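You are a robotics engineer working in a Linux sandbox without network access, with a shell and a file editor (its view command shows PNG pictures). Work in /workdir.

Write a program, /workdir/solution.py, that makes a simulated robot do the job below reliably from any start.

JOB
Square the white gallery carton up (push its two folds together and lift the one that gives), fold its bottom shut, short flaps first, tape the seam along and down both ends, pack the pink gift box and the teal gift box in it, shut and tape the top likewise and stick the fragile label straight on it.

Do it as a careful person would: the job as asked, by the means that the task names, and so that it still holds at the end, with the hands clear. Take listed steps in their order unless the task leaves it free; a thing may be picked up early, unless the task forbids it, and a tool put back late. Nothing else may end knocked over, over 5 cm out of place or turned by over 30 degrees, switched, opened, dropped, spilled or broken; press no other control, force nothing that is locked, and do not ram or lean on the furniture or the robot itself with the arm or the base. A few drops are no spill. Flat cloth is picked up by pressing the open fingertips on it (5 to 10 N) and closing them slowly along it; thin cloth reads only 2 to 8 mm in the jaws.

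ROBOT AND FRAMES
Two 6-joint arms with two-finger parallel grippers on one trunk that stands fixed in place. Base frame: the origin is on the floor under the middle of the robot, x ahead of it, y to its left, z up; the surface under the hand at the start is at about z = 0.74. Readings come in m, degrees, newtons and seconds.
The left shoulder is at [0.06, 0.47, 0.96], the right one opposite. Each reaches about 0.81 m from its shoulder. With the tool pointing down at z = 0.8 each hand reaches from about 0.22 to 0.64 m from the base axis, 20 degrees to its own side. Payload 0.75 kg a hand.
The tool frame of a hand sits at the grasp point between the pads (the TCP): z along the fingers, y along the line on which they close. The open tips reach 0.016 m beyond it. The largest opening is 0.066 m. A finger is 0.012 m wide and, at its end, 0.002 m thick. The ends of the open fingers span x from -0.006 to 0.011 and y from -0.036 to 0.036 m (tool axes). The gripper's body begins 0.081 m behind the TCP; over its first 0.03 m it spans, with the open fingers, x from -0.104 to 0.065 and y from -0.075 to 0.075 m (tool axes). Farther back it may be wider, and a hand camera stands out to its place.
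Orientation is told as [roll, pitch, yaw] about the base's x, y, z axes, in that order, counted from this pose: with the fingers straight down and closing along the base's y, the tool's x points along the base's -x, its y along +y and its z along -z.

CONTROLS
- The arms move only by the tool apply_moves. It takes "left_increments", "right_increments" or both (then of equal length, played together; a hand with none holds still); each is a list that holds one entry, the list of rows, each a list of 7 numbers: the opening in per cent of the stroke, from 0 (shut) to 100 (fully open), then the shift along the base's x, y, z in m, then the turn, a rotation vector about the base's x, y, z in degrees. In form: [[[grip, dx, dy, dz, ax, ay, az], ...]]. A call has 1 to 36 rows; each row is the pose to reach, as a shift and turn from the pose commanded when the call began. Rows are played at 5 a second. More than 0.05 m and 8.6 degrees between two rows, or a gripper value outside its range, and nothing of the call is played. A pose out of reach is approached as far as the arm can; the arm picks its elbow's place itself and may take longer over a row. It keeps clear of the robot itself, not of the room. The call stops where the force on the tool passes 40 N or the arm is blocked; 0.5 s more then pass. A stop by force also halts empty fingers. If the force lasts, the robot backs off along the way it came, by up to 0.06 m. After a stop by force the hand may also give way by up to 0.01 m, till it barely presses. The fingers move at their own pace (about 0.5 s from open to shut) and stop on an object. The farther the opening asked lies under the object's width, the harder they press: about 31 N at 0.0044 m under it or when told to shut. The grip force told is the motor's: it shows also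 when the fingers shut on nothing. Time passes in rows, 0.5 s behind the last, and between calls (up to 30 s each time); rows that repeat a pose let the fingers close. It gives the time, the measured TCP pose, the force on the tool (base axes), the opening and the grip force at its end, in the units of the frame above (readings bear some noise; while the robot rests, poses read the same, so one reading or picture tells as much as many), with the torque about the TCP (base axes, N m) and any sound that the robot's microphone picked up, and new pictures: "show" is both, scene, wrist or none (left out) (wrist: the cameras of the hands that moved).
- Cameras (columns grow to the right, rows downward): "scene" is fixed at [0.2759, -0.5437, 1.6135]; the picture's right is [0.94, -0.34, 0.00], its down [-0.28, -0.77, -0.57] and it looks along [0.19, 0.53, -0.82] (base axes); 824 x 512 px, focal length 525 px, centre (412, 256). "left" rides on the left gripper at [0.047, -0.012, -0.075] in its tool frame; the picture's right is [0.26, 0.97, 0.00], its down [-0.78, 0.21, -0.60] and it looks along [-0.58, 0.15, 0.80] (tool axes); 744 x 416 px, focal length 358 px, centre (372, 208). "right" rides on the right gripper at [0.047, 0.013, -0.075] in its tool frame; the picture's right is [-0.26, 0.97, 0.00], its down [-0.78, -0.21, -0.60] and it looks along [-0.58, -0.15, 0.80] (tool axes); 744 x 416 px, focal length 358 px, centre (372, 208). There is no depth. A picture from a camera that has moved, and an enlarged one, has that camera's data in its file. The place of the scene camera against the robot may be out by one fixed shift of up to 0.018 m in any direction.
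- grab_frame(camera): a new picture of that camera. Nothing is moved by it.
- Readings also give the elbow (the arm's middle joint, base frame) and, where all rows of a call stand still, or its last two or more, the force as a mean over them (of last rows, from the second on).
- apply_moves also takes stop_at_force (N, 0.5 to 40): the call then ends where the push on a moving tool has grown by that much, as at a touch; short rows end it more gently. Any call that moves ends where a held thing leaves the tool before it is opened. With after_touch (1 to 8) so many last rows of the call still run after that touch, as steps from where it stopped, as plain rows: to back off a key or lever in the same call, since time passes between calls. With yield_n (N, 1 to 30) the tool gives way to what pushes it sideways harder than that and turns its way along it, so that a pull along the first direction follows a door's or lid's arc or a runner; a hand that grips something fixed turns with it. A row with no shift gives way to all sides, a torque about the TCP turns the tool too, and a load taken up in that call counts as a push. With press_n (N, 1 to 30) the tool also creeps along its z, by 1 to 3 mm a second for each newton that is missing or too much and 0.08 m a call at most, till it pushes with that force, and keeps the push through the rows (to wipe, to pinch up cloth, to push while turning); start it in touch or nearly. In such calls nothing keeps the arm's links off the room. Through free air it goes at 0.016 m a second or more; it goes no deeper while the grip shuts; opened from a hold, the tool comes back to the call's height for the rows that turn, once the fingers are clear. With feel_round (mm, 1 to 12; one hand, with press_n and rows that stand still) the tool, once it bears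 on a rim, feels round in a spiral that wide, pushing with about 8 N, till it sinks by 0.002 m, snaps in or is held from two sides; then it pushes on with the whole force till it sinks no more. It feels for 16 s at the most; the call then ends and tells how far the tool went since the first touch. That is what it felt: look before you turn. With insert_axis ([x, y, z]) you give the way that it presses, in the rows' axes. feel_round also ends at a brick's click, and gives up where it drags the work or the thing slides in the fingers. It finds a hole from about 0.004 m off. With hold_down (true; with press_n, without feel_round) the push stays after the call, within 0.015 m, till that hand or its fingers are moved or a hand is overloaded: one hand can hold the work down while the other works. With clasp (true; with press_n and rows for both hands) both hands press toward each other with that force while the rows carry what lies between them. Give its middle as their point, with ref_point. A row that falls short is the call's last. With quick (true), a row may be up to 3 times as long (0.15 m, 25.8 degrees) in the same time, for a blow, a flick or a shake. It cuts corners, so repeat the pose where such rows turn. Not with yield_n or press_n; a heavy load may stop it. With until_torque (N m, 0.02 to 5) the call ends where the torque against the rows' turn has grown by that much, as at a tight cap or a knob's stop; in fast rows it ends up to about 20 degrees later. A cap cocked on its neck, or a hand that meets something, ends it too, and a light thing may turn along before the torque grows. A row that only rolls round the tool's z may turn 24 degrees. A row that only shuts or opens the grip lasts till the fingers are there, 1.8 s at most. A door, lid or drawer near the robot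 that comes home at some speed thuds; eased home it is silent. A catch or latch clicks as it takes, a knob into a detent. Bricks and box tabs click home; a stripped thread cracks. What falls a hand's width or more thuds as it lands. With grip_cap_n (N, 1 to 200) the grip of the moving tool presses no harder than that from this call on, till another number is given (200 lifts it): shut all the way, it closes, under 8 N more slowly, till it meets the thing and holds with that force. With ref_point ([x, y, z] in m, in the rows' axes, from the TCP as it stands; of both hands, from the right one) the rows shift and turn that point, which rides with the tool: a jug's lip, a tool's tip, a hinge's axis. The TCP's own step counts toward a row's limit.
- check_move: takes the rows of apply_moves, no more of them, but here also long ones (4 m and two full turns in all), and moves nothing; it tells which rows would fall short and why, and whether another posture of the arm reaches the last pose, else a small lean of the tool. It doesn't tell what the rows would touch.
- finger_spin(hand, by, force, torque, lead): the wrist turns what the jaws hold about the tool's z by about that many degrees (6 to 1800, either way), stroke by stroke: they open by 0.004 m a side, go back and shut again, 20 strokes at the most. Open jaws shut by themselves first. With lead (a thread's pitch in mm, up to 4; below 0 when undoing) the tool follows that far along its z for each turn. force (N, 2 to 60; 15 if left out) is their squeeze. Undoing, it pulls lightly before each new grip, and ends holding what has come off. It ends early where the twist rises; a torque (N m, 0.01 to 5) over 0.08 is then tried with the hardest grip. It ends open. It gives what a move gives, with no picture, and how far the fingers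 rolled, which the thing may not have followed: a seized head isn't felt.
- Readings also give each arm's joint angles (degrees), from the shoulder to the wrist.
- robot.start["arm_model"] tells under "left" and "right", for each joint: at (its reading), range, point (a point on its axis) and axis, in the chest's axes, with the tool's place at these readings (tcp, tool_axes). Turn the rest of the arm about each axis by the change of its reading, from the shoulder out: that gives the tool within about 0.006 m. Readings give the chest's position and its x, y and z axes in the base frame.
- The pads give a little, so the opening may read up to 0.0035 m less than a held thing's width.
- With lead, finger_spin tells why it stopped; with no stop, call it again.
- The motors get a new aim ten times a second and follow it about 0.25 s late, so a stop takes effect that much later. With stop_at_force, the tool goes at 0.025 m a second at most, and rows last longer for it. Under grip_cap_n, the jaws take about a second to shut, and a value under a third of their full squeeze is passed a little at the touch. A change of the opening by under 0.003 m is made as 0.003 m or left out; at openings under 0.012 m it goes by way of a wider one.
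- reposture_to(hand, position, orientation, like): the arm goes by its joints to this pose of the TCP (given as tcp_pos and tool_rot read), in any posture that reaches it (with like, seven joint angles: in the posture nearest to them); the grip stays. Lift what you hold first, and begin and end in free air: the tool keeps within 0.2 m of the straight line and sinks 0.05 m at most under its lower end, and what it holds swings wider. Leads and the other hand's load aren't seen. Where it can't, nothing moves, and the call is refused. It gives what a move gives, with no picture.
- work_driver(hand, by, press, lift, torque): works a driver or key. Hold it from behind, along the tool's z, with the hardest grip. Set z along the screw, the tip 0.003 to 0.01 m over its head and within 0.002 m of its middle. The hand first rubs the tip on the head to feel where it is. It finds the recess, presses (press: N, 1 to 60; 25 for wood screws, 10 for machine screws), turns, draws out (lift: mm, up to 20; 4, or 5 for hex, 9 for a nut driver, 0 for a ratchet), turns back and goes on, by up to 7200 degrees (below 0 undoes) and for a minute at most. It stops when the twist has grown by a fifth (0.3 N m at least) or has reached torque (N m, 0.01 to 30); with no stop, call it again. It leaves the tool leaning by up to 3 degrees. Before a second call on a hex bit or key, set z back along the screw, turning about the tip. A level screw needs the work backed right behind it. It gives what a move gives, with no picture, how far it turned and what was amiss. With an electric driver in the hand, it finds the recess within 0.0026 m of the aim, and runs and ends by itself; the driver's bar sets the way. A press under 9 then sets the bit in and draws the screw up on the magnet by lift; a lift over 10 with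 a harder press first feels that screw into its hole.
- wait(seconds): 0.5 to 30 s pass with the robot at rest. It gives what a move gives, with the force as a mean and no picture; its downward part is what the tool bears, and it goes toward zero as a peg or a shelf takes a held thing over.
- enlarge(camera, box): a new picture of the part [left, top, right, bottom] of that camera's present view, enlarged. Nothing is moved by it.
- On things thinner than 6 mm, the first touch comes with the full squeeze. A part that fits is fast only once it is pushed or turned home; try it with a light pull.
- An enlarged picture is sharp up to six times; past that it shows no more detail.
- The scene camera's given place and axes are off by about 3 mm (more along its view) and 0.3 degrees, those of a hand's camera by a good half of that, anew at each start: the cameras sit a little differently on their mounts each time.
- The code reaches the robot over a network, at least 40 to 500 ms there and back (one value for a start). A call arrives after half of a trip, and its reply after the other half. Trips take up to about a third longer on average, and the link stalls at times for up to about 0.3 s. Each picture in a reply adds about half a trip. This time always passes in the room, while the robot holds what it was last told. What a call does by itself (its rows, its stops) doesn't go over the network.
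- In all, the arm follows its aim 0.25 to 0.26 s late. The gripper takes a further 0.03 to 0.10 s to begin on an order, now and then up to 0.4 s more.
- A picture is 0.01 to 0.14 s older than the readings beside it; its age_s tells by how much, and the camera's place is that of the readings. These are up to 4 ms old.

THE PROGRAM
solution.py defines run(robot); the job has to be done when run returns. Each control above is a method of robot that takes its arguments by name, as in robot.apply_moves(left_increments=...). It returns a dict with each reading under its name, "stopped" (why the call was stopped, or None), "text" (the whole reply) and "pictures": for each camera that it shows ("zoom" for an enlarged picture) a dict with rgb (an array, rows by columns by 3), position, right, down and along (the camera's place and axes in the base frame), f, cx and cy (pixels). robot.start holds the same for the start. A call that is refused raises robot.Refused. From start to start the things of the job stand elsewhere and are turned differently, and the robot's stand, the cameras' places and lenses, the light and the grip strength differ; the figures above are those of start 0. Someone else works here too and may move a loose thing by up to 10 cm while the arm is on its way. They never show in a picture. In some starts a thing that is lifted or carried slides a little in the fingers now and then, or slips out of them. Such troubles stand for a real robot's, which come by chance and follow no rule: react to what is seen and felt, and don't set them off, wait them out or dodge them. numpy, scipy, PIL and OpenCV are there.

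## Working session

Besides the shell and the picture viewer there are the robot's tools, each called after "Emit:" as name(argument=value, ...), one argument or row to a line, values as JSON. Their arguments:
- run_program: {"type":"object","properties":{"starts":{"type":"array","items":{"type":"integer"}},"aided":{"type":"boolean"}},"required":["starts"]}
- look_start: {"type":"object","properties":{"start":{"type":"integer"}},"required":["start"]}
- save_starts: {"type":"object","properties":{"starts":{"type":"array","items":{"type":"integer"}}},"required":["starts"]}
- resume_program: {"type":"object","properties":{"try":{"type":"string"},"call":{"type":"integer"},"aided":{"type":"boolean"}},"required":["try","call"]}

Start 0 reads:
time: 0.0
left_tcp_pos: [0.3152, 0.1619, 1.0371]
left_tool_rot: [0.5, 0.3, -0.1]
left_ft_force: [0.9, -0.2, 0.4]
left_wrist_torque: [0.05, 0.02, 0.02]
left_gripper_width: 0.0659
left_gripper_force: 0.1
left_joint angles: [50.4, 8.3, 0.0, 83.8, 0.0, 88.4, 50.2]
left_elbow: [0.1251, 0.391, 1.2478]
right_tcp_pos: [0.3329, -0.1206, 1.0404]
right_tool_rot: [-0.5, 0.4, 0.1]
right_ft_force: [-0.4, 0.6, 0.5]
right_wrist_torque: [0.01, 0.04, 0.0]
right_gripper_width: 0.0659
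right_gripper_force: 0.0
right_joint angles: [52.0, 17.3, 0.0, 70.6, 0.0, 92.9, 51.8]
right_elbow: [0.15, -0.355, 1.2291]
chest position: [0.0, 0.0001, 0.96]
chest axes: [[1.0, 0.0, 0.0], [0.0, 1.0, 0.0], [0.0, 0.0, 1.0]]
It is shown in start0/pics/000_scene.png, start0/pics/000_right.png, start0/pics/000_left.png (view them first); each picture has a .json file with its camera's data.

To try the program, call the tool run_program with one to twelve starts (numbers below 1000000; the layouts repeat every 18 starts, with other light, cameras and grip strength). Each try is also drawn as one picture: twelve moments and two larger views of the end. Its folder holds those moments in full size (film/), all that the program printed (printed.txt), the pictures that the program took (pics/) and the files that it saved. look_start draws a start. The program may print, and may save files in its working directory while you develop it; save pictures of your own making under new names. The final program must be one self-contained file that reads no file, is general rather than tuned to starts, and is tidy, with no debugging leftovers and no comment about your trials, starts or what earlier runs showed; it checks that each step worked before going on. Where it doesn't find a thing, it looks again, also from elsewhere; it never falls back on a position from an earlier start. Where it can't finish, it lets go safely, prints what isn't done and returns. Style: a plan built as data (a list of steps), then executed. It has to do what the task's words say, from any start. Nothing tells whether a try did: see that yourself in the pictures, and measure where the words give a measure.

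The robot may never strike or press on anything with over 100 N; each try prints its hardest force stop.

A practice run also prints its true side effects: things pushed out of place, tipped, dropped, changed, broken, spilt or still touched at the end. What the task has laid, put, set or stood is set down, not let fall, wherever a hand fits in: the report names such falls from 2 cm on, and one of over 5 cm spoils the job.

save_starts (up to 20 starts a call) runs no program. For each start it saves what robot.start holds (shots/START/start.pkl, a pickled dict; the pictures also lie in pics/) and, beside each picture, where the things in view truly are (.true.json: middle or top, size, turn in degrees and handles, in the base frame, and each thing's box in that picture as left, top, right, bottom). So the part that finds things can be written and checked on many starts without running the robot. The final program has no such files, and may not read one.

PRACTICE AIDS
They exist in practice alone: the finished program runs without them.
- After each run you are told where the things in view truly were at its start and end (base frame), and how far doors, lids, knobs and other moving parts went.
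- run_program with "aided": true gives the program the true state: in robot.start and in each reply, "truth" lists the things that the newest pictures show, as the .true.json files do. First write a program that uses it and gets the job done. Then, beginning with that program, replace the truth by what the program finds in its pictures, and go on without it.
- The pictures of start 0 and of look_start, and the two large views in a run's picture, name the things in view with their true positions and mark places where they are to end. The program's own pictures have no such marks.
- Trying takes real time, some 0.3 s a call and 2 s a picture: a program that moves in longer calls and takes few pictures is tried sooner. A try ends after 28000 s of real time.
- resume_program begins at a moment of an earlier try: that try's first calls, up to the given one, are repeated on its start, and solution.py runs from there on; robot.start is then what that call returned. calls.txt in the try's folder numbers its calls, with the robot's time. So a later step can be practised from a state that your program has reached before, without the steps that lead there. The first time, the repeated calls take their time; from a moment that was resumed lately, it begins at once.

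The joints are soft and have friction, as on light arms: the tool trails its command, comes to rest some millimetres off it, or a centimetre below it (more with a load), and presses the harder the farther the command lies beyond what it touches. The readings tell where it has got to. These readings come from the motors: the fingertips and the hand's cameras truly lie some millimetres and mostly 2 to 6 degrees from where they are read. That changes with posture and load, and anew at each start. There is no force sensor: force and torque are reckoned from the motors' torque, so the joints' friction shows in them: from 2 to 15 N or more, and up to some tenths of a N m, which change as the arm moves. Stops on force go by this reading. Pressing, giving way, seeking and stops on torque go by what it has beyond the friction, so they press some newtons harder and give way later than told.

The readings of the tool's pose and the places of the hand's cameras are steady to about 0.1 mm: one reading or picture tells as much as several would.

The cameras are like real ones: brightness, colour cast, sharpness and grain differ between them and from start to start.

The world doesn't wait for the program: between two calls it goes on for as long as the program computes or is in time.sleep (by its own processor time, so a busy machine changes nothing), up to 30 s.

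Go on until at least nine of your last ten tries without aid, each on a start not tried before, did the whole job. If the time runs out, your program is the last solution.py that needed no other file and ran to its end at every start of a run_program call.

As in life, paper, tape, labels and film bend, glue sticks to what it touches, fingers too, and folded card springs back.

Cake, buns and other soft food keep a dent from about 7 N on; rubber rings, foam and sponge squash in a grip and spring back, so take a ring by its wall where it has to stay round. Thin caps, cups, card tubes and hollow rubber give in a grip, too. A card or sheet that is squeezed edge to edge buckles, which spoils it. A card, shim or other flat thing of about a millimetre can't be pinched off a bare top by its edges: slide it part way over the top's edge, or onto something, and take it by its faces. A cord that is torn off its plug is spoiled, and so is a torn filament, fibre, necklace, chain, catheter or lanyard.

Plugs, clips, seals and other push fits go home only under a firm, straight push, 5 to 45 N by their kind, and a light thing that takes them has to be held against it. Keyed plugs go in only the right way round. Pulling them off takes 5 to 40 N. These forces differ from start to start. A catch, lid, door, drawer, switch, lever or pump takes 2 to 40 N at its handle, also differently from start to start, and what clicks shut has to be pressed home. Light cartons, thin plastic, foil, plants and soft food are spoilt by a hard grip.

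```bash
cd /workdir; ls -laR . | head -50; cat start0/pics/*.json; nproc; free -g; python3 -V
```

```text
.:
total 16
drwxr-xr-x  4 agent agent 4096 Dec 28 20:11 .
drwxr-xr-x 22 root  root  4096 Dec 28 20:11 ..
drwxr-xr-x  2 agent agent 4096 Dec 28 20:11 pics
drwxr-xr-x  3 agent agent 4096 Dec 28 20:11 start0

./pics:
total 8
drwxr-xr-x 2 agent agent 4096 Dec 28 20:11 .
drwxr-xr-x 4 agent agent 4096 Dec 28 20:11 ..

./start0:
total 12
drwxr-xr-x 3 agent agent 4096 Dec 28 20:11 .
drwxr-xr-x 4 agent agent 4096 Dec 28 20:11 ..
drwxr-xr-x 2 agent agent 4096 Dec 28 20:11 pics

./start0/pics:
total 1628
drwxr-xr-x 2 agent agent   4096 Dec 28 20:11 .
drwxr-xr-x 3 agent agent   4096 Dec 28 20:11 ..
-rw-r--r-- 1 agent agent    197 Jan  1  1970 000_left.json
-rw-r--r-- 1 agent agent 391494 Jan  1  1970 000_left.png
-rw-r--r-- 1 agent agent    200 Jan  1  1970 000_right.json
-rw-r--r-- 1 agent agent 475237 Jan  1  1970 000_right.png
-rw-r--r-- 1 agent agent    199 Jan  1  1970 000_scene.json
-rw-r--r-- 1 agent agent 770788 Jan  1  1970 000_scene.png
{"position": [0.2695, 0.1486, 1.1118], "right": [-0.2533, 0.9673, 0.0101], "down": [0.7808, 0.1983, 0.5925], "along": [0.5712, 0.158, -0.8055], "f": 358.4, "cx": 372.0, "cy": 208.0, "age_s": 0.112}{"position": [0.2863, -0.1072, 1.1161], "right": [0.2553, 0.9668, -0.011], "down": [0.7813, -0.1996, 0.5913], "along": [0.5695, -0.1596, -0.8064], "f": 358.4, "cx": 372.0, "cy": 208.0, "age_s": 0.116}{"position": [0.2759, -0.5437, 1.6135], "right": [0.9407, -0.3393, 0.0], "down": [-0.2792, -0.7741, -0.5682], "along": [0.1928, 0.5345, -0.8229], "f": 524.9, "cx": 412.0, "cy": 256.0, "age_s": 0.128}2
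               total        used        free      shared  buff/cache   available
Mem:               3           0           3           0           0           3
Swap:              0           0           0
Python 3.13.15
```

View /workdir/start0/pics/000_scene.png

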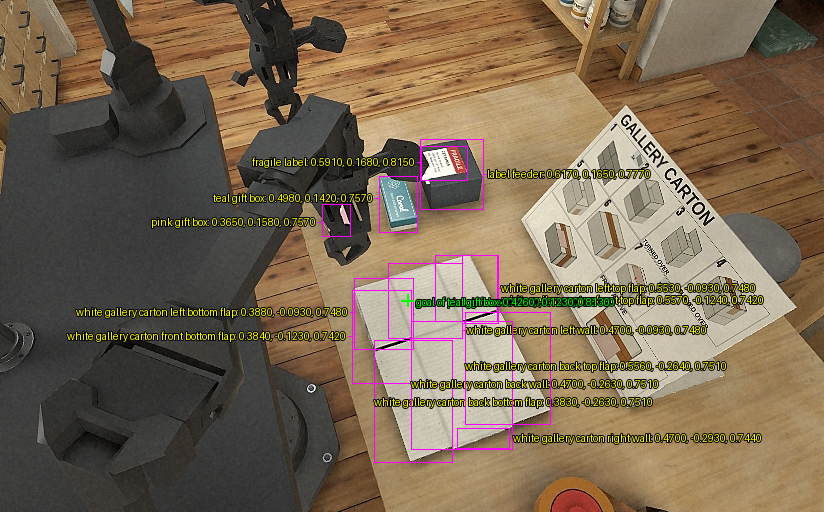

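View /workdir/start0/pics/000_left.png

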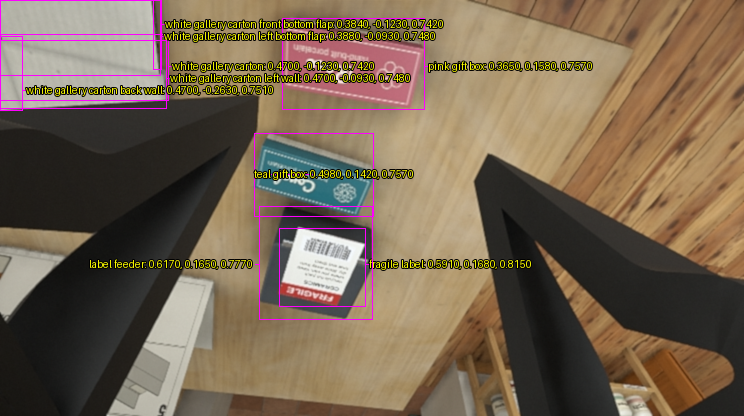

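View /workdir/start0/pics/000_right.png

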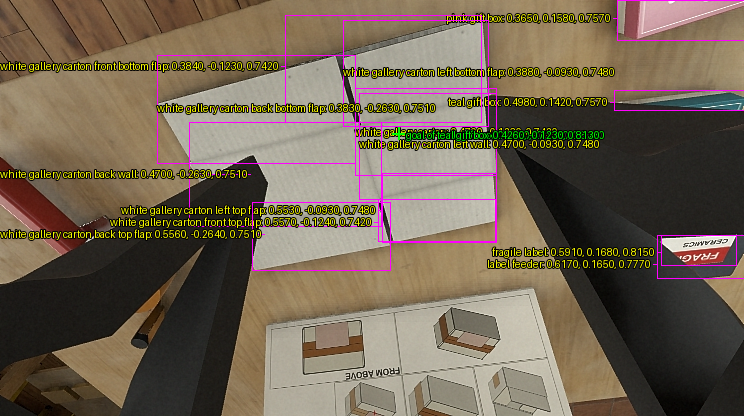

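Emit:
save_starts(
  starts=[0,1,2,3,4,5,6,7,8,9,10,11,12,13,14,15,16,17],
)

```text
shots/0: start.pkl, pics/000_scene.true.json, pics/000_right.true.json, pics/000_left.true.json
shots/1: start.pkl, pics/000_scene.true.json, pics/000_right.true.json, pics/000_left.true.json
shots/2: start.pkl, pics/000_scene.true.json, pics/000_right.true.json, pics/000_left.true.json
shots/3: start.pkl, pics/000_scene.true.json, pics/000_right.true.json, pics/000_left.true.json
shots/4: start.pkl, pics/000_scene.true.json, pics/000_right.true.json, pics/000_left.true.json
shots/5: start.pkl, pics/000_scene.true.json, pics/000_right.true.json, pics/000_left.true.json
shots/6: start.pkl, pics/000_scene.true.json, pics/000_right.true.json, pics/000_left.true.json
shots/7: start.pkl, pics/000_scene.true.json, pics/000_right.true.json, pics/000_left.true.json
shots/8: start.pkl, pics/000_scene.true.json, pics/000_right.true.json, pics/000_left.true.json
shots/9: start.pkl, pics/000_scene.true.json, pics/000_right.true.json, pics/000_left.true.json
shots/10: start.pkl, pics/000_scene.true.json, pics/000_right.true.json, pics/000_left.true.json
shots/11: start.pkl, pics/000_scene.true.json, pics/000_right.true.json, pics/000_left.true.json
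shots/12: start.pkl, pics/000_scene.true.json, pics/000_right.true.json, pics/000_left.true.json
shots/13: start.pkl, pics/000_scene.true.json, pics/000_right.true.json, pics/000_left.true.json
shots/14: start.pkl, pics/000_scene.true.json, pics/000_right.true.json, pics/000_left.true.json
shots/15: start.pkl, pics/000_scene.true.json, pics/000_right.true.json, pics/000_left.true.json
shots/16: start.pkl, pics/000_scene.true.json, pics/000_right.true.json, pics/000_left.true.json
shots/17: start.pkl, pics/000_scene.true.json, pics/000_right.true.json, pics/000_left.true.json
```

```bash
cd /workdir; ls shots/0 shots/0/pics; cat shots/0/pics/000_scene.true.json; echo; python3 -c "
import pickle
d=pickle.load(open('shots/0/start.pkl','rb'))
for k,v in d.items():
    if k=='pictures':
        for c,p in v.items(): print(c,{kk:(vv.shape if hasattr(vv,'shape') and kk=='rgb' else vv) for kk,vv in p.items()})
    else: print(k,':',v)
"
```

```text
shots/0:
pics
start.pkl

shots/0/pics:
000_left.json
000_left.png
000_left.true.json
000_right.json
000_right.png
000_right.true.json
000_scene.json
000_scene.png
000_scene.true.json
{"time_s": 0.0, "things": [{"name": "white gallery carton", "centre": [0.47, -0.123, 0.742], "size": [0.2, 0.101, 0.004], "yaw": -90.0, "tilt": 0, "foot_top_z": [0.74, 0.743]}, {"name": "pink gift box", "centre": [0.365, 0.158, 0.757], "size": [0.125, 0.056, 0.034], "yaw": -86.0, "tilt": 0, "foot_top_z": [0.74, 0.774], "box": [322, 204, 350, 236]}, {"name": "white gallery carton inside", "top": [0.426, -0.123, 0.813], "size": [0.188, 0.128], "yaw": -90.0}, {"name": "teal gift box", "centre": [0.498, 0.142, 0.757], "size": [0.125, 0.056, 0.034], "yaw": -96.0, "tilt": 0, "foot_top_z": [0.74, 0.774], "box": [379, 176, 417, 232]}, {"name": "fragile label",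 "centre": [0.591, 0.168, 0.815], "size": [0.076, 0.114, 0.0], "yaw": -96.0, "tilt": 0, "foot_top_z": [0.814, 0.816], "box": [421, 146, 467, 180]}, {"name": "white gallery carton left bottom flap", "centre": [0.388, -0.093, 0.748], "handles": [[0.361, -0.115, 0.749]], "moves": "turns", "axis": [0.0, -1.0, 0.03], "pivot": [0.424, -0.093, 0.748], "now": 0.0, "shut_open": [90.0, 0.0], "box": [354, 278, 413, 349]}, {"name": "white gallery carton front bottom flap", "centre": [0.384, -0.123, 0.742], "handles": [[0.357, -0.09, 0.742]], "moves": "turns", "axis": [0.0, 1.0, 0.0], "pivot": [0.42, -0.123, 0.742], "now": 0.0, "shut_open": [90.0, 0.0], "box": [352, 290, 411, 383]}, {"name": "white gallery carton left wall", "centre": [0.47, -0.093, 0.748], "moves": "turns", "axis": [-1.0, 0.0, 0.0], "pivot": [0.47, -0.163, 0.749], "now": 2.0, "shut_open": [90.0, 0.0], "box": [388, 263, 462, 338]}, {"name": "white gallery carton back bottom flap", "centre": [0.383, -0.263, 0.751], "handles": [[0.356, -0.295, 0.751]], "moves": "turns", "axis": [0.0, -1.0, 0.0], "pivot": [0.419, -0.263, 0.751], "now": 0.0, "shut_open": [90.0, 0.0], "box": [374, 340, 452, 462]}, {"name": "white gallery carton back wall", "centre": [0.47, -0.263, 0.751], "moves": "turns", "axis": [-1.0, 0.0, 0.0], "pivot": [0.469, -0.363, 0.749], "now": 178.0, "shut_open": [90.0, 0.0], "box": [411, 321, 512, 449]}, {"name": "white gallery carton left top flap", "centre": [0.553, -0.093, 0.748], "handles": [[0.58, -0.094, 0.748]], "moves": "turns", "axis": [0.0, 1.0, -0.03], "pivot": [0.517, -0.093, 0.748], "now": 0.0, "shut_open": [90.0, 0.0], "box": [435, 255, 497, 321]}, {"name": "white gallery carton right wall", "centre": [0.47, -0.293, 0.744], "moves": "turns", "axis": [-1.0, 0.0, 0.0], "pivot": [0.47, -0.223, 0.743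], "now": 2.0, "shut_open": [90.0, 0.0], "box": [457, 428, 509, 448]}, {"name": "white gallery carton front top flap", "centre": [0.557, -0.124, 0.742], "handles": [[0.584, -0.124, 0.742]], "moves": "turns", "axis": [0.0, -1.0, 0.0], "pivot": [0.521, -0.123, 0.742], "now": 0.0, "shut_open": [90.0, 0.0], "box": [462, 255, 498, 323]}, {"name": "white gallery carton back top flap", "centre": [0.556, -0.264, 0.751], "handles": [[0.583, -0.264, 0.751]], "moves": "turns", "axis": [0.0, 1.0, 0.0], "pivot": [0.52, -0.263, 0.751], "now": 0.0, "shut_open": [90.0, 0.0], "box": [465, 312, 550, 424]}, {"name": "label feeder", "centre": [0.617, 0.165, 0.777], "size": [0.12, 0.118, 0.075], "yaw": -96.0, "tilt": 0, "foot_top_z": [0.74, 0.815], "box": [420, 139, 483, 209]}]}
stopped : None
text : time: 0.0
left_tcp_pos: [0.3152, 0.1619, 1.0371]
left_tool_rot: [0.5, 0.3, -0.1]
left_ft_force: [0.9, -0.2, 0.4]
left_wrist_torque: [0.05, 0.02, 0.02]
left_gripper_width: 0.0659
left_gripper_force: 0.1
left_joint angles: [50.4, 8.3, 0.0, 83.8, 0.0, 88.4, 50.2]
left_elbow: [0.1251, 0.391, 1.2478]
right_tcp_pos: [0.3329, -0.1206, 1.0404]
right_tool_rot: [-0.5, 0.4, 0.1]
right_ft_force: [-0.4, 0.6, 0.5]
right_wrist_torque: [0.01, 0.04, 0.0]
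right_gripper_width: 0.0659
right_gripper_force: 0.0
right_joint angles: [52.0, 17.3, 0.0, 70.6, 0.0, 92.9, 51.8]
right_elbow: [0.15, -0.355, 1.2291]
chest position: [0.0, 0.0001, 0.96]
chest axes: [[1.0, 0.0, 0.0], [0.0, 1.0, 0.0], [0.0, 0.0, 1.0]]
time : 0.0
left_tcp_pos : [0.3152, 0.1619, 1.0371]
left_tool_rot : [0.5, 0.3, -0.1]
left_ft_force : [0.9, -0.2, 0.4]
left_wrist_torque : [0.05, 0.02, 0.02]
left_gripper_width : 0.0659
left_gripper_force : 0.1
left_joint angles : [50.4, 8.3, 0.0, 83.8, 0.0, 88.4, 50.2]
left_elbow : [0.1251, 0.391, 1.2478]
right_tcp_pos : [0.3329, -0.1206, 1.0404]
right_tool_rot : [-0.5, 0.4, 0.1]
right_ft_force : [-0.4, 0.6, 0.5]
right_wrist_torque : [0.01, 0.04, 0.0]
right_gripper_width : 0.0659
right_gripper_force : 0.0
right_joint angles : [52.0, 17.3, 0.0, 70.6, 0.0, 92.9, 51.8]
right_elbow : [0.15, -0.355, 1.2291]
chest position : [0.0, 0.0001, 0.96]
chest axes : [[1.0, 0.0, 0.0], [0.0, 1.0, 0.0], [0.0, 0.0, 1.0]]
scene {'position': array([ 0.2759, -0.5437,  1.6135]), 'right': array([ 0.9407, -0.3393,  0.    ]), 'down': array([-0.2792, -0.7741, -0.5682]), 'along': array([ 0.1928,  0.5345, -0.8229]), 'f': 524.9, 'cx': 412.0, 'cy': 256.0, 'age_s': 0.128, 'rgb': (512, 824, 3)}
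right {'position': array([ 0.2863, -0.1072,  1.1161]), 'right': array([ 0.2553,  0.9668, -0.011 ]), 'down': array([ 0.7813, -0.1996,  0.5913]), 'along': array([ 0.5695, -0.1596, -0.8064]), 'f': 358.4, 'cx': 372.0, 'cy': 208.0, 'age_s': 0.116, 'rgb': (416, 744, 3)}
left {'position': array([0.2695, 0.1486, 1.1118]), 'right': array([-0.2533,  0.9673,  0.0101]), 'down': array([0.7808, 0.1983, 0.5925]), 'along': array([ 0.5712,  0.158 , -0.8055]), 'f': 358.4, 'cx': 372.0, 'cy': 208.0, 'age_s': 0.112, 'rgb': (416, 744, 3)}
arm_model : {'left': {'at': [50.37, 8.33, 0.0, 83.84, -0.01, 88.43, 50.23], 'range': [[-175.0, 175.0], [-104.0, 70.0], [0.0, 0.0], [2.0, 178.0], [-175.0, 175.0], [-105.0, 126.0], [-175.0, 175.0]], 'point': [[0.06, 0.47, -0.048], [0.06, 0.47, 0.0], [0.06, 0.47, 0.0], [0.1253, 0.3912, 0.2882], [0.2528, 0.2372, 0.2806], [0.3165, 0.1603, 0.2769], [0.3158, 0.1611, 0.1721]], 'axis': [[0.0, 0.0, -1.0], [0.7701, 0.6379, 0.0], [0.0, 0.0, 0.0], [0.7701, 0.6379, 0.0], [-0.6374, 0.7696, 0.0379], [0.7701, 0.6379, 0.0001], [0.0066, -0.0082, 0.9999]], 'slides': [False, False, False, False, False, False, False], 'tcp': [0.3153, 0.1619, 0.0771], 'tool_axes': [[-1.0, 0.0016, 0.0058], [0.0016, 1.0, 0.0082], [-0.0058, 0.0082, -1.0]]}, 'right': {'at': [51.99, 17.27, 0.0, 70.58, 0.04, 92.86, 51.84], 'range': [[-175.0, 175.0], [-104.0, 70.0], [0.0, 0.0], [2.0, 178.0], [-175.0, 175.0], [-105.0, 126.0], [-175.0, 175.0]], 'point': [[0.06, -0.47, -0.0481], [0.06, -0.47, 0.0], [0.06, -0.47, 0.0], [0.1499, -0.355, 0.2688], [0.2729, -0.1975, 0.2763], [0.3345, -0.1188, 0.28], [0.3336, -0.1198, 0.1753]], 'axis': [[0.0, 0.0, 1.0], [-0.7879, 0.6158, 0.0], [0.0, 0.0, 0.0], [-0.7879, 0.6158, 0.0], [0.6154, 0.7873, 0.0375], [-0.7879, 0.6158, 0.0007], [-0.0082, -0.0093, -0.9999]], 'slides': [False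, False, False, False, False, False, False], 'tcp': [0.3329, -0.1207, 0.0803], 'tool_axes': [[-1.0, -0.0018, 0.0075], [-0.0018, 1.0, -0.0093], [-0.0074, -0.0093, -0.9999]]}}
```

View /workdir/shots/0/pics/000_scene.png

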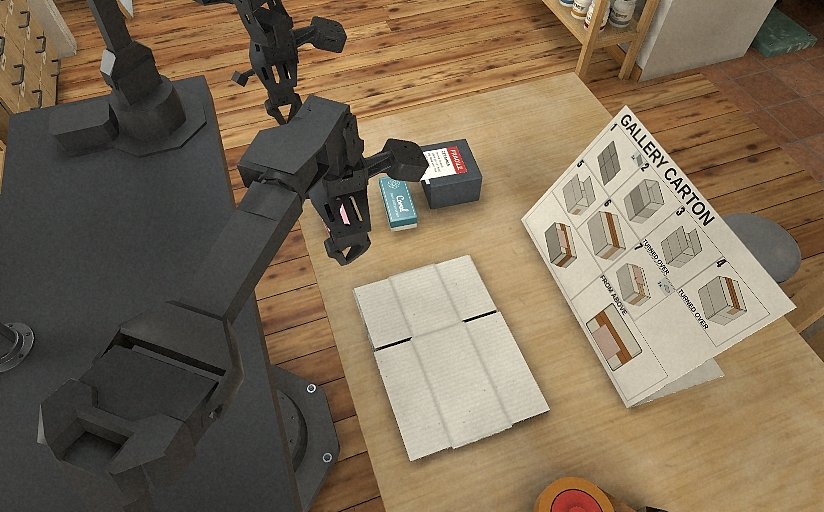

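```bash
cd /workdir; python3 -c "
from PIL import Image
for cam,(w,h) in (('scene',(824,512)),):
  for part in range(3):
    im=Image.new('RGB',(w*2,h*3))
    for i in range(6):
        im.paste(Image.open(f'shots/{part*6+i}/pics/000_{cam}.png'),((i%2)*w,(i//2)*h))
    im.save(f'pics/m_{cam}{part}.png')
"
python3 - <<'E'
import json
for s in range(18):
    seen={}
    for c in ('scene','left','right'):
        for t in json.load(open(f'/workdir/shots/{s}/pics/000_{c}.true.json'))['things']:
            seen[t['name']]=t
    print(s)
    for n,t in seen.items():
        if 'flap' in n or 'wall' in n: continue
        print('   ',n,{k:v for k,v in t.items() if k not in('name','box')})
E
```

```text
0
    white gallery carton {'centre': [0.47, -0.123, 0.742], 'size': [0.2, 0.101, 0.004], 'yaw': -90.0, 'tilt': 0, 'foot_top_z': [0.74, 0.743]}
    pink gift box {'centre': [0.365, 0.158, 0.757], 'size': [0.125, 0.056, 0.034], 'yaw': -86.0, 'tilt': 0, 'foot_top_z': [0.74, 0.774]}
    white gallery carton inside {'top': [0.426, -0.123, 0.813], 'size': [0.188, 0.128], 'yaw': -90.0}
    teal gift box {'centre': [0.498, 0.142, 0.757], 'size': [0.125, 0.056, 0.034], 'yaw': -96.0, 'tilt': 0, 'foot_top_z': [0.74, 0.774]}
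    fragile label {'centre': [0.591, 0.168, 0.815], 'size': [0.076, 0.114, 0.0], 'yaw': -96.0, 'tilt': 0, 'foot_top_z': [0.814, 0.816]}
    label feeder {'centre': [0.617, 0.165, 0.777], 'size': [0.12, 0.118, 0.075], 'yaw': -96.0, 'tilt': 0, 'foot_top_z': [0.74, 0.815]}
1
    pink gift box {'centre': [0.409, 0.09, 0.757], 'size': [0.125, 0.056, 0.034], 'yaw': -75.0, 'tilt': 0, 'foot_top_z': [0.74, 0.774]}
    white gallery carton inside {'top': [0.475, -0.17, 0.813], 'size': [0.188, 0.128], 'yaw': -90.0}
    teal gift box {'centre': [0.528, 0.114, 0.757], 'size': [0.125, 0.056, 0.034], 'yaw': -74.0, 'tilt': 0, 'foot_top_z': [0.74, 0.774]}
    fragile label {'centre': [0.648, 0.107, 0.815], 'size': [0.076, 0.114, 0.0], 'yaw': -89.0, 'tilt': 0, 'foot_top_z': [0.814, 0.816]}
2
    white gallery carton {'centre': [0.52, -0.12, 0.742], 'size': [0.2, 0.101, 0.004], 'yaw': -90.0, 'tilt': 0, 'foot_top_z': [0.74, 0.743]}
    pink gift box {'centre': [0.408, 0.117, 0.757], 'size': [0.125, 0.056, 0.034], 'yaw': -95.0, 'tilt': 0, 'foot_top_z': [0.74, 0.774]}
    white gallery carton inside {'top': [0.475, -0.12, 0.813], 'size': [0.188, 0.128], 'yaw': -90.0}
    teal gift box {'centre': [0.548, 0.159, 0.757], 'size': [0.125, 0.056, 0.034], 'yaw': -75.0, 'tilt': 0, 'foot_top_z': [0.74, 0.774]}
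    fragile label {'centre': [0.647, 0.14, 0.815], 'size': [0.076, 0.114, 0.0], 'yaw': -91.0, 'tilt': 0, 'foot_top_z': [0.814, 0.816]}
3
    white gallery carton {'centre': [0.42, -0.02, 0.742], 'size': [0.2, 0.101, 0.004], 'yaw': -90.0, 'tilt': 0, 'foot_top_z': [0.74, 0.743]}
    pink gift box {'centre': [0.307, 0.255, 0.757], 'size': [0.125, 0.056, 0.034], 'yaw': -101.0, 'tilt': 0, 'foot_top_z': [0.74, 0.774]}
    white gallery carton inside {'top': [0.375, -0.02, 0.813], 'size': [0.188, 0.128], 'yaw': -90.0}
    teal gift box {'centre': [0.438, 0.261, 0.757], 'size': [0.125, 0.056, 0.034], 'yaw': -112.0, 'tilt': 0, 'foot_top_z': [0.74, 0.774]}
    fragile label {'centre': [0.54, 0.263, 0.815], 'size': [0.076, 0.114, 0.0], 'yaw': -86.0, 'tilt': 0, 'foot_top_z': [0.814, 0.816]}
4
    white gallery carton {'centre': [0.419, -0.072, 0.742], 'size': [0.2, 0.101, 0.004], 'yaw': -90.0, 'tilt': 0, 'foot_top_z': [0.74, 0.743]}
    pink gift box {'centre': [0.304, 0.213, 0.757], 'size': [0.125, 0.056, 0.034], 'yaw': -76.0, 'tilt': 0, 'foot_top_z': [0.74, 0.774]}
    white gallery carton inside {'top': [0.375, -0.072, 0.813], 'size': [0.188, 0.128], 'yaw': -90.0}
    teal gift box {'centre': [0.417, 0.17, 0.757], 'size': [0.125, 0.056, 0.034], 'yaw': -101.0, 'tilt': 0, 'foot_top_z': [0.74, 0.774]}
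    fragile label {'centre': [0.531, 0.221, 0.815], 'size': [0.076, 0.114, 0.0], 'yaw': -100.0, 'tilt': 0, 'foot_top_z': [0.814, 0.816]}
    label feeder {'centre': [0.556, 0.216, 0.777], 'size': [0.12, 0.118, 0.075], 'yaw': -100.0, 'tilt': 0, 'foot_top_z': [0.74, 0.815]}
5
    white gallery carton {'centre': [0.42, -0.12, 0.742], 'size': [0.2, 0.101, 0.004], 'yaw': -90.0, 'tilt': 0, 'foot_top_z': [0.74, 0.743]}
    pink gift box {'centre': [0.33, 0.139, 0.757], 'size': [0.125, 0.056, 0.034], 'yaw': -87.0, 'tilt': 0, 'foot_top_z': [0.74, 0.774]}
    white gallery carton inside {'top': [0.375, -0.12, 0.813], 'size': [0.188, 0.128], 'yaw': -90.0}
    teal gift box {'centre': [0.414, 0.127, 0.757], 'size': [0.125, 0.056, 0.034], 'yaw': -99.0, 'tilt': 0, 'foot_top_z': [0.74, 0.774]}
    fragile label {'centre': [0.522, 0.158, 0.815], 'size': [0.076, 0.114, 0.0], 'yaw': -79.0, 'tilt': 0, 'foot_top_z': [0.814, 0.816]}
    label feeder {'centre': [0.548, 0.163, 0.777], 'size': [0.12, 0.118, 0.075], 'yaw': -79.0, 'tilt': 0, 'foot_top_z': [0.74, 0.815]}
6
    white gallery carton {'centre': [0.47, -0.02, 0.742], 'size': [0.2, 0.101, 0.004], 'yaw': -90.0, 'tilt': 0, 'foot_top_z': [0.74, 0.743]}
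    pink gift box {'centre': [0.379, 0.22, 0.757], 'size': [0.125, 0.056, 0.034], 'yaw': -93.0, 'tilt': 0, 'foot_top_z': [0.74, 0.774]}
    white gallery carton inside {'top': [0.425, -0.02, 0.813], 'size': [0.188, 0.128], 'yaw': -90.0}
    teal gift box {'centre': [0.473, 0.229, 0.757], 'size': [0.125, 0.056, 0.034], 'yaw': -105.0, 'tilt': 0, 'foot_top_z': [0.74, 0.774]}
    fragile label {'centre': [0.585, 0.26, 0.815], 'size': [0.076, 0.114, 0.0], 'yaw': -93.0, 'tilt': 0, 'foot_top_z': [0.814, 0.816]}
    label feeder {'centre': [0.611, 0.259, 0.777], 'size': [0.12, 0.118, 0.075], 'yaw': -93.0, 'tilt': 0, 'foot_top_z': [0.74, 0.815]}
7
    white gallery carton {'centre': [0.42, -0.02, 0.742], 'size': [0.2, 0.101, 0.004], 'yaw': -90.0, 'tilt': 0, 'foot_top_z': [0.74, 0.743]}
    pink gift box {'centre': [0.302, 0.265, 0.757], 'size': [0.125, 0.056, 0.034], 'yaw': -81.0, 'tilt': 0, 'foot_top_z': [0.74, 0.774]}
    white gallery carton inside {'top': [0.375, -0.02, 0.813], 'size': [0.188, 0.128], 'yaw': -90.0}
    teal gift box {'centre': [0.408, 0.231, 0.757], 'size': [0.125, 0.056, 0.034], 'yaw': -88.0, 'tilt': 0, 'foot_top_z': [0.74, 0.774]}
    fragile label {'centre': [0.542, 0.253, 0.815], 'size': [0.076, 0.114, 0.0], 'yaw': -86.0, 'tilt': 0, 'foot_top_z': [0.814, 0.816]}
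    label feeder {'centre': [0.568, 0.254, 0.777], 'size': [0.12, 0.118, 0.075], 'yaw': -86.0, 'tilt': 0, 'foot_top_z': [0.74, 0.815]}
8
    white gallery carton {'centre': [0.42, -0.02, 0.742], 'size': [0.2, 0.101, 0.004], 'yaw': -90.0, 'tilt': 0, 'foot_top_z': [0.74, 0.743]}
    pink gift box {'centre': [0.304, 0.223, 0.757], 'size': [0.125, 0.056, 0.034], 'yaw': -79.0, 'tilt': 0, 'foot_top_z': [0.74, 0.774]}
    white gallery carton inside {'top': [0.375, -0.02, 0.813], 'size': [0.188, 0.128], 'yaw': -90.0}
    teal gift box {'centre': [0.434, 0.27, 0.757], 'size': [0.125, 0.056, 0.034], 'yaw': -120.0, 'tilt': 0, 'foot_top_z': [0.74, 0.774]}
    fragile label {'centre': [0.548, 0.262, 0.815], 'size': [0.076, 0.114, 0.0], 'yaw': -82.0, 'tilt': 0, 'foot_top_z': [0.814, 0.816]}
    label feeder {'centre': [0.574, 0.266, 0.777], 'size': [0.12, 0.118, 0.075], 'yaw': -82.0, 'tilt': 0, 'foot_top_z': [0.74, 0.815]}
9
    white gallery carton {'centre': [0.47, -0.12, 0.742], 'size': [0.2, 0.101, 0.004], 'yaw': -90.0, 'tilt': 0, 'foot_top_z': [0.74, 0.743]}
    pink gift box {'centre': [0.38, 0.121, 0.757], 'size': [0.125, 0.056, 0.034], 'yaw': -83.0, 'tilt': 0, 'foot_top_z': [0.74, 0.774]}
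    white gallery carton inside {'top': [0.425, -0.12, 0.813], 'size': [0.188, 0.128], 'yaw': -90.0}
    teal gift box {'centre': [0.477, 0.134, 0.757], 'size': [0.125, 0.056, 0.034], 'yaw': -87.0, 'tilt': 0, 'foot_top_z': [0.74, 0.774]}
    fragile label {'centre': [0.584, 0.148, 0.815], 'size': [0.076, 0.114, 0.0], 'yaw': -88.0, 'tilt': 0, 'foot_top_z': [0.814, 0.816]}
10
    white gallery carton {'centre': [0.47, -0.07, 0.742], 'size': [0.2, 0.101, 0.004], 'yaw': -90.0, 'tilt': 0, 'foot_top_z': [0.74, 0.743]}
    pink gift box {'centre': [0.384, 0.211, 0.757], 'size': [0.125, 0.056, 0.034], 'yaw': -86.0, 'tilt': 0, 'foot_top_z': [0.74, 0.774]}
    white gallery carton inside {'top': [0.425, -0.07, 0.813], 'size': [0.188, 0.128], 'yaw': -90.0}
    teal gift box {'centre': [0.47, 0.209, 0.757], 'size': [0.125, 0.056, 0.034], 'yaw': -83.0, 'tilt': 0, 'foot_top_z': [0.74, 0.774]}
    fragile label {'centre': [0.586, 0.203, 0.815], 'size': [0.076, 0.114, 0.0], 'yaw': -84.0, 'tilt': 0, 'foot_top_z': [0.814, 0.816]}
11
    white gallery carton {'centre': [0.42, -0.07, 0.742], 'size': [0.2, 0.101, 0.004], 'yaw': -90.0, 'tilt': 0, 'foot_top_z': [0.74, 0.743]}
    pink gift box {'centre': [0.307, 0.181, 0.757], 'size': [0.125, 0.056, 0.034], 'yaw': -75.0, 'tilt': 0, 'foot_top_z': [0.74, 0.774]}
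    white gallery carton inside {'top': [0.375, -0.07, 0.813], 'size': [0.188, 0.128], 'yaw': -90.0}
    teal gift box {'centre': [0.414, 0.178, 0.757], 'size': [0.125, 0.056, 0.034], 'yaw': -98.0, 'tilt': 0, 'foot_top_z': [0.74, 0.774]}
    fragile label {'centre': [0.548, 0.209, 0.815], 'size': [0.076, 0.114, 0.0], 'yaw': -85.0, 'tilt': 0, 'foot_top_z': [0.814, 0.816]}
    label feeder {'centre': [0.573, 0.211, 0.777], 'size': [0.12, 0.118, 0.075], 'yaw': -85.0, 'tilt': 0, 'foot_top_z': [0.74, 0.815]}
12
    white gallery carton {'centre': [0.467, -0.122, 0.742], 'size': [0.2, 0.101, 0.004], 'yaw': -91.0, 'tilt': 0, 'foot_top_z': [0.74, 0.743]}
    pink gift box {'centre': [0.384, 0.135, 0.757], 'size': [0.125, 0.056, 0.034], 'yaw': -81.0, 'tilt': 0, 'foot_top_z': [0.74, 0.774]}
    white gallery carton inside {'top': [0.423, -0.121, 0.813], 'size': [0.188, 0.128], 'yaw': -91.0}
    teal gift box {'centre': [0.475, 0.17, 0.757], 'size': [0.125, 0.056, 0.034], 'yaw': -82.0, 'tilt': 0, 'foot_top_z': [0.74, 0.774]}
    fragile label {'centre': [0.595, 0.151, 0.815], 'size': [0.076, 0.114, 0.0], 'yaw': -95.0, 'tilt': 0, 'foot_top_z': [0.814, 0.816]}
    label feeder {'centre': [0.621, 0.149, 0.777], 'size': [0.12, 0.118, 0.075], 'yaw': -95.0, 'tilt': 0, 'foot_top_z': [0.74, 0.815]}
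13
    white gallery carton {'centre': [0.42, -0.17, 0.742], 'size': [0.2, 0.101, 0.004], 'yaw': -90.0, 'tilt': 0, 'foot_top_z': [0.74, 0.743]}
    pink gift box {'centre': [0.321, 0.111, 0.757], 'size': [0.125, 0.056, 0.034], 'yaw': -72.0, 'tilt': 0, 'foot_top_z': [0.74, 0.774]}
    white gallery carton inside {'top': [0.375, -0.17, 0.813], 'size': [0.188, 0.128], 'yaw': -90.0}
    teal gift box {'centre': [0.42, 0.093, 0.757], 'size': [0.125, 0.056, 0.034], 'yaw': -92.0, 'tilt': 0, 'foot_top_z': [0.74, 0.774]}
    fragile label {'centre': [0.524, 0.097, 0.815], 'size': [0.076, 0.114, 0.0], 'yaw': -70.0, 'tilt': 0, 'foot_top_z': [0.814, 0.816]}
    label feeder {'centre': [0.549, 0.106, 0.777], 'size': [0.12, 0.118, 0.075], 'yaw': -70.0, 'tilt': 0, 'foot_top_z': [0.74, 0.815]}
14
    pink gift box {'centre': [0.42, 0.136, 0.757], 'size': [0.125, 0.056, 0.034], 'yaw': -100.0, 'tilt': 0, 'foot_top_z': [0.74, 0.774]}
    white gallery carton inside {'top': [0.475, -0.12, 0.813], 'size': [0.188, 0.128], 'yaw': -90.0}
    teal gift box {'centre': [0.527, 0.148, 0.757], 'size': [0.125, 0.056, 0.034], 'yaw': -85.0, 'tilt': 0, 'foot_top_z': [0.74, 0.774]}
    fragile label {'centre': [0.638, 0.158, 0.815], 'size': [0.076, 0.114, 0.0], 'yaw': -85.0, 'tilt': 0, 'foot_top_z': [0.814, 0.816]}
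    label feeder {'centre': [0.664, 0.16, 0.777], 'size': [0.12, 0.118, 0.075], 'yaw': -85.0, 'tilt': 0, 'foot_top_z': [0.74, 0.815]}
15
    white gallery carton {'centre': [0.42, -0.12, 0.742], 'size': [0.2, 0.101, 0.004], 'yaw': -90.0, 'tilt': 0, 'foot_top_z': [0.74, 0.743]}
    pink gift box {'centre': [0.311, 0.145, 0.757], 'size': [0.125, 0.056, 0.034], 'yaw': -89.0, 'tilt': 0, 'foot_top_z': [0.74, 0.774]}
    white gallery carton inside {'top': [0.375, -0.12, 0.813], 'size': [0.188, 0.128], 'yaw': -90.0}
    teal gift box {'centre': [0.435, 0.158, 0.757], 'size': [0.125, 0.056, 0.034], 'yaw': -94.0, 'tilt': 0, 'foot_top_z': [0.74, 0.774]}
    fragile label {'centre': [0.536, 0.142, 0.815], 'size': [0.076, 0.114, 0.0], 'yaw': -86.0, 'tilt': 0, 'foot_top_z': [0.814, 0.816]}
    label feeder {'centre': [0.562, 0.144, 0.777], 'size': [0.12, 0.118, 0.075], 'yaw': -86.0, 'tilt': 0, 'foot_top_z': [0.74, 0.815]}
16
    white gallery carton {'centre': [0.42, -0.02, 0.742], 'size': [0.2, 0.101, 0.004], 'yaw': -90.0, 'tilt': 0, 'foot_top_z': [0.74, 0.743]}
    pink gift box {'centre': [0.306, 0.225, 0.757], 'size': [0.125, 0.056, 0.034], 'yaw': -108.0, 'tilt': 0, 'foot_top_z': [0.74, 0.774]}
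    white gallery carton inside {'top': [0.375, -0.02, 0.813], 'size': [0.188, 0.128], 'yaw': -90.0}
    teal gift box {'centre': [0.43, 0.257, 0.757], 'size': [0.125, 0.056, 0.034], 'yaw': -107.0, 'tilt': 0, 'foot_top_z': [0.74, 0.774]}
    fragile label {'centre': [0.55, 0.254, 0.815], 'size': [0.076, 0.114, 0.0], 'yaw': -86.0, 'tilt': 0, 'foot_top_z': [0.814, 0.816]}
    label feeder {'centre': [0.575, 0.256, 0.777], 'size': [0.12, 0.118, 0.075], 'yaw': -86.0, 'tilt': 0, 'foot_top_z': [0.74, 0.815]}
17
    white gallery carton {'centre': [0.42, -0.07, 0.742], 'size': [0.2, 0.101, 0.004], 'yaw': -90.0, 'tilt': 0, 'foot_top_z': [0.74, 0.743]}
    pink gift box {'centre': [0.33, 0.168, 0.757], 'size': [0.125, 0.056, 0.034], 'yaw': -72.0, 'tilt': 0, 'foot_top_z': [0.74, 0.774]}
    white gallery carton inside {'top': [0.375, -0.07, 0.813], 'size': [0.188, 0.128], 'yaw': -90.0}
    teal gift box {'centre': [0.423, 0.19, 0.757], 'size': [0.125, 0.056, 0.034], 'yaw': -93.0, 'tilt': 0, 'foot_top_z': [0.74, 0.774]}
    fragile label {'centre': [0.554, 0.19, 0.815], 'size': [0.076, 0.114, 0.0], 'yaw': -90.0, 'tilt': 0, 'foot_top_z': [0.814, 0.816]}
    label feeder {'centre': [0.58, 0.19, 0.777], 'size': [0.12, 0.118, 0.075], 'yaw': -90.0, 'tilt': 0, 'foot_top_z': [0.74, 0.815]}
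```

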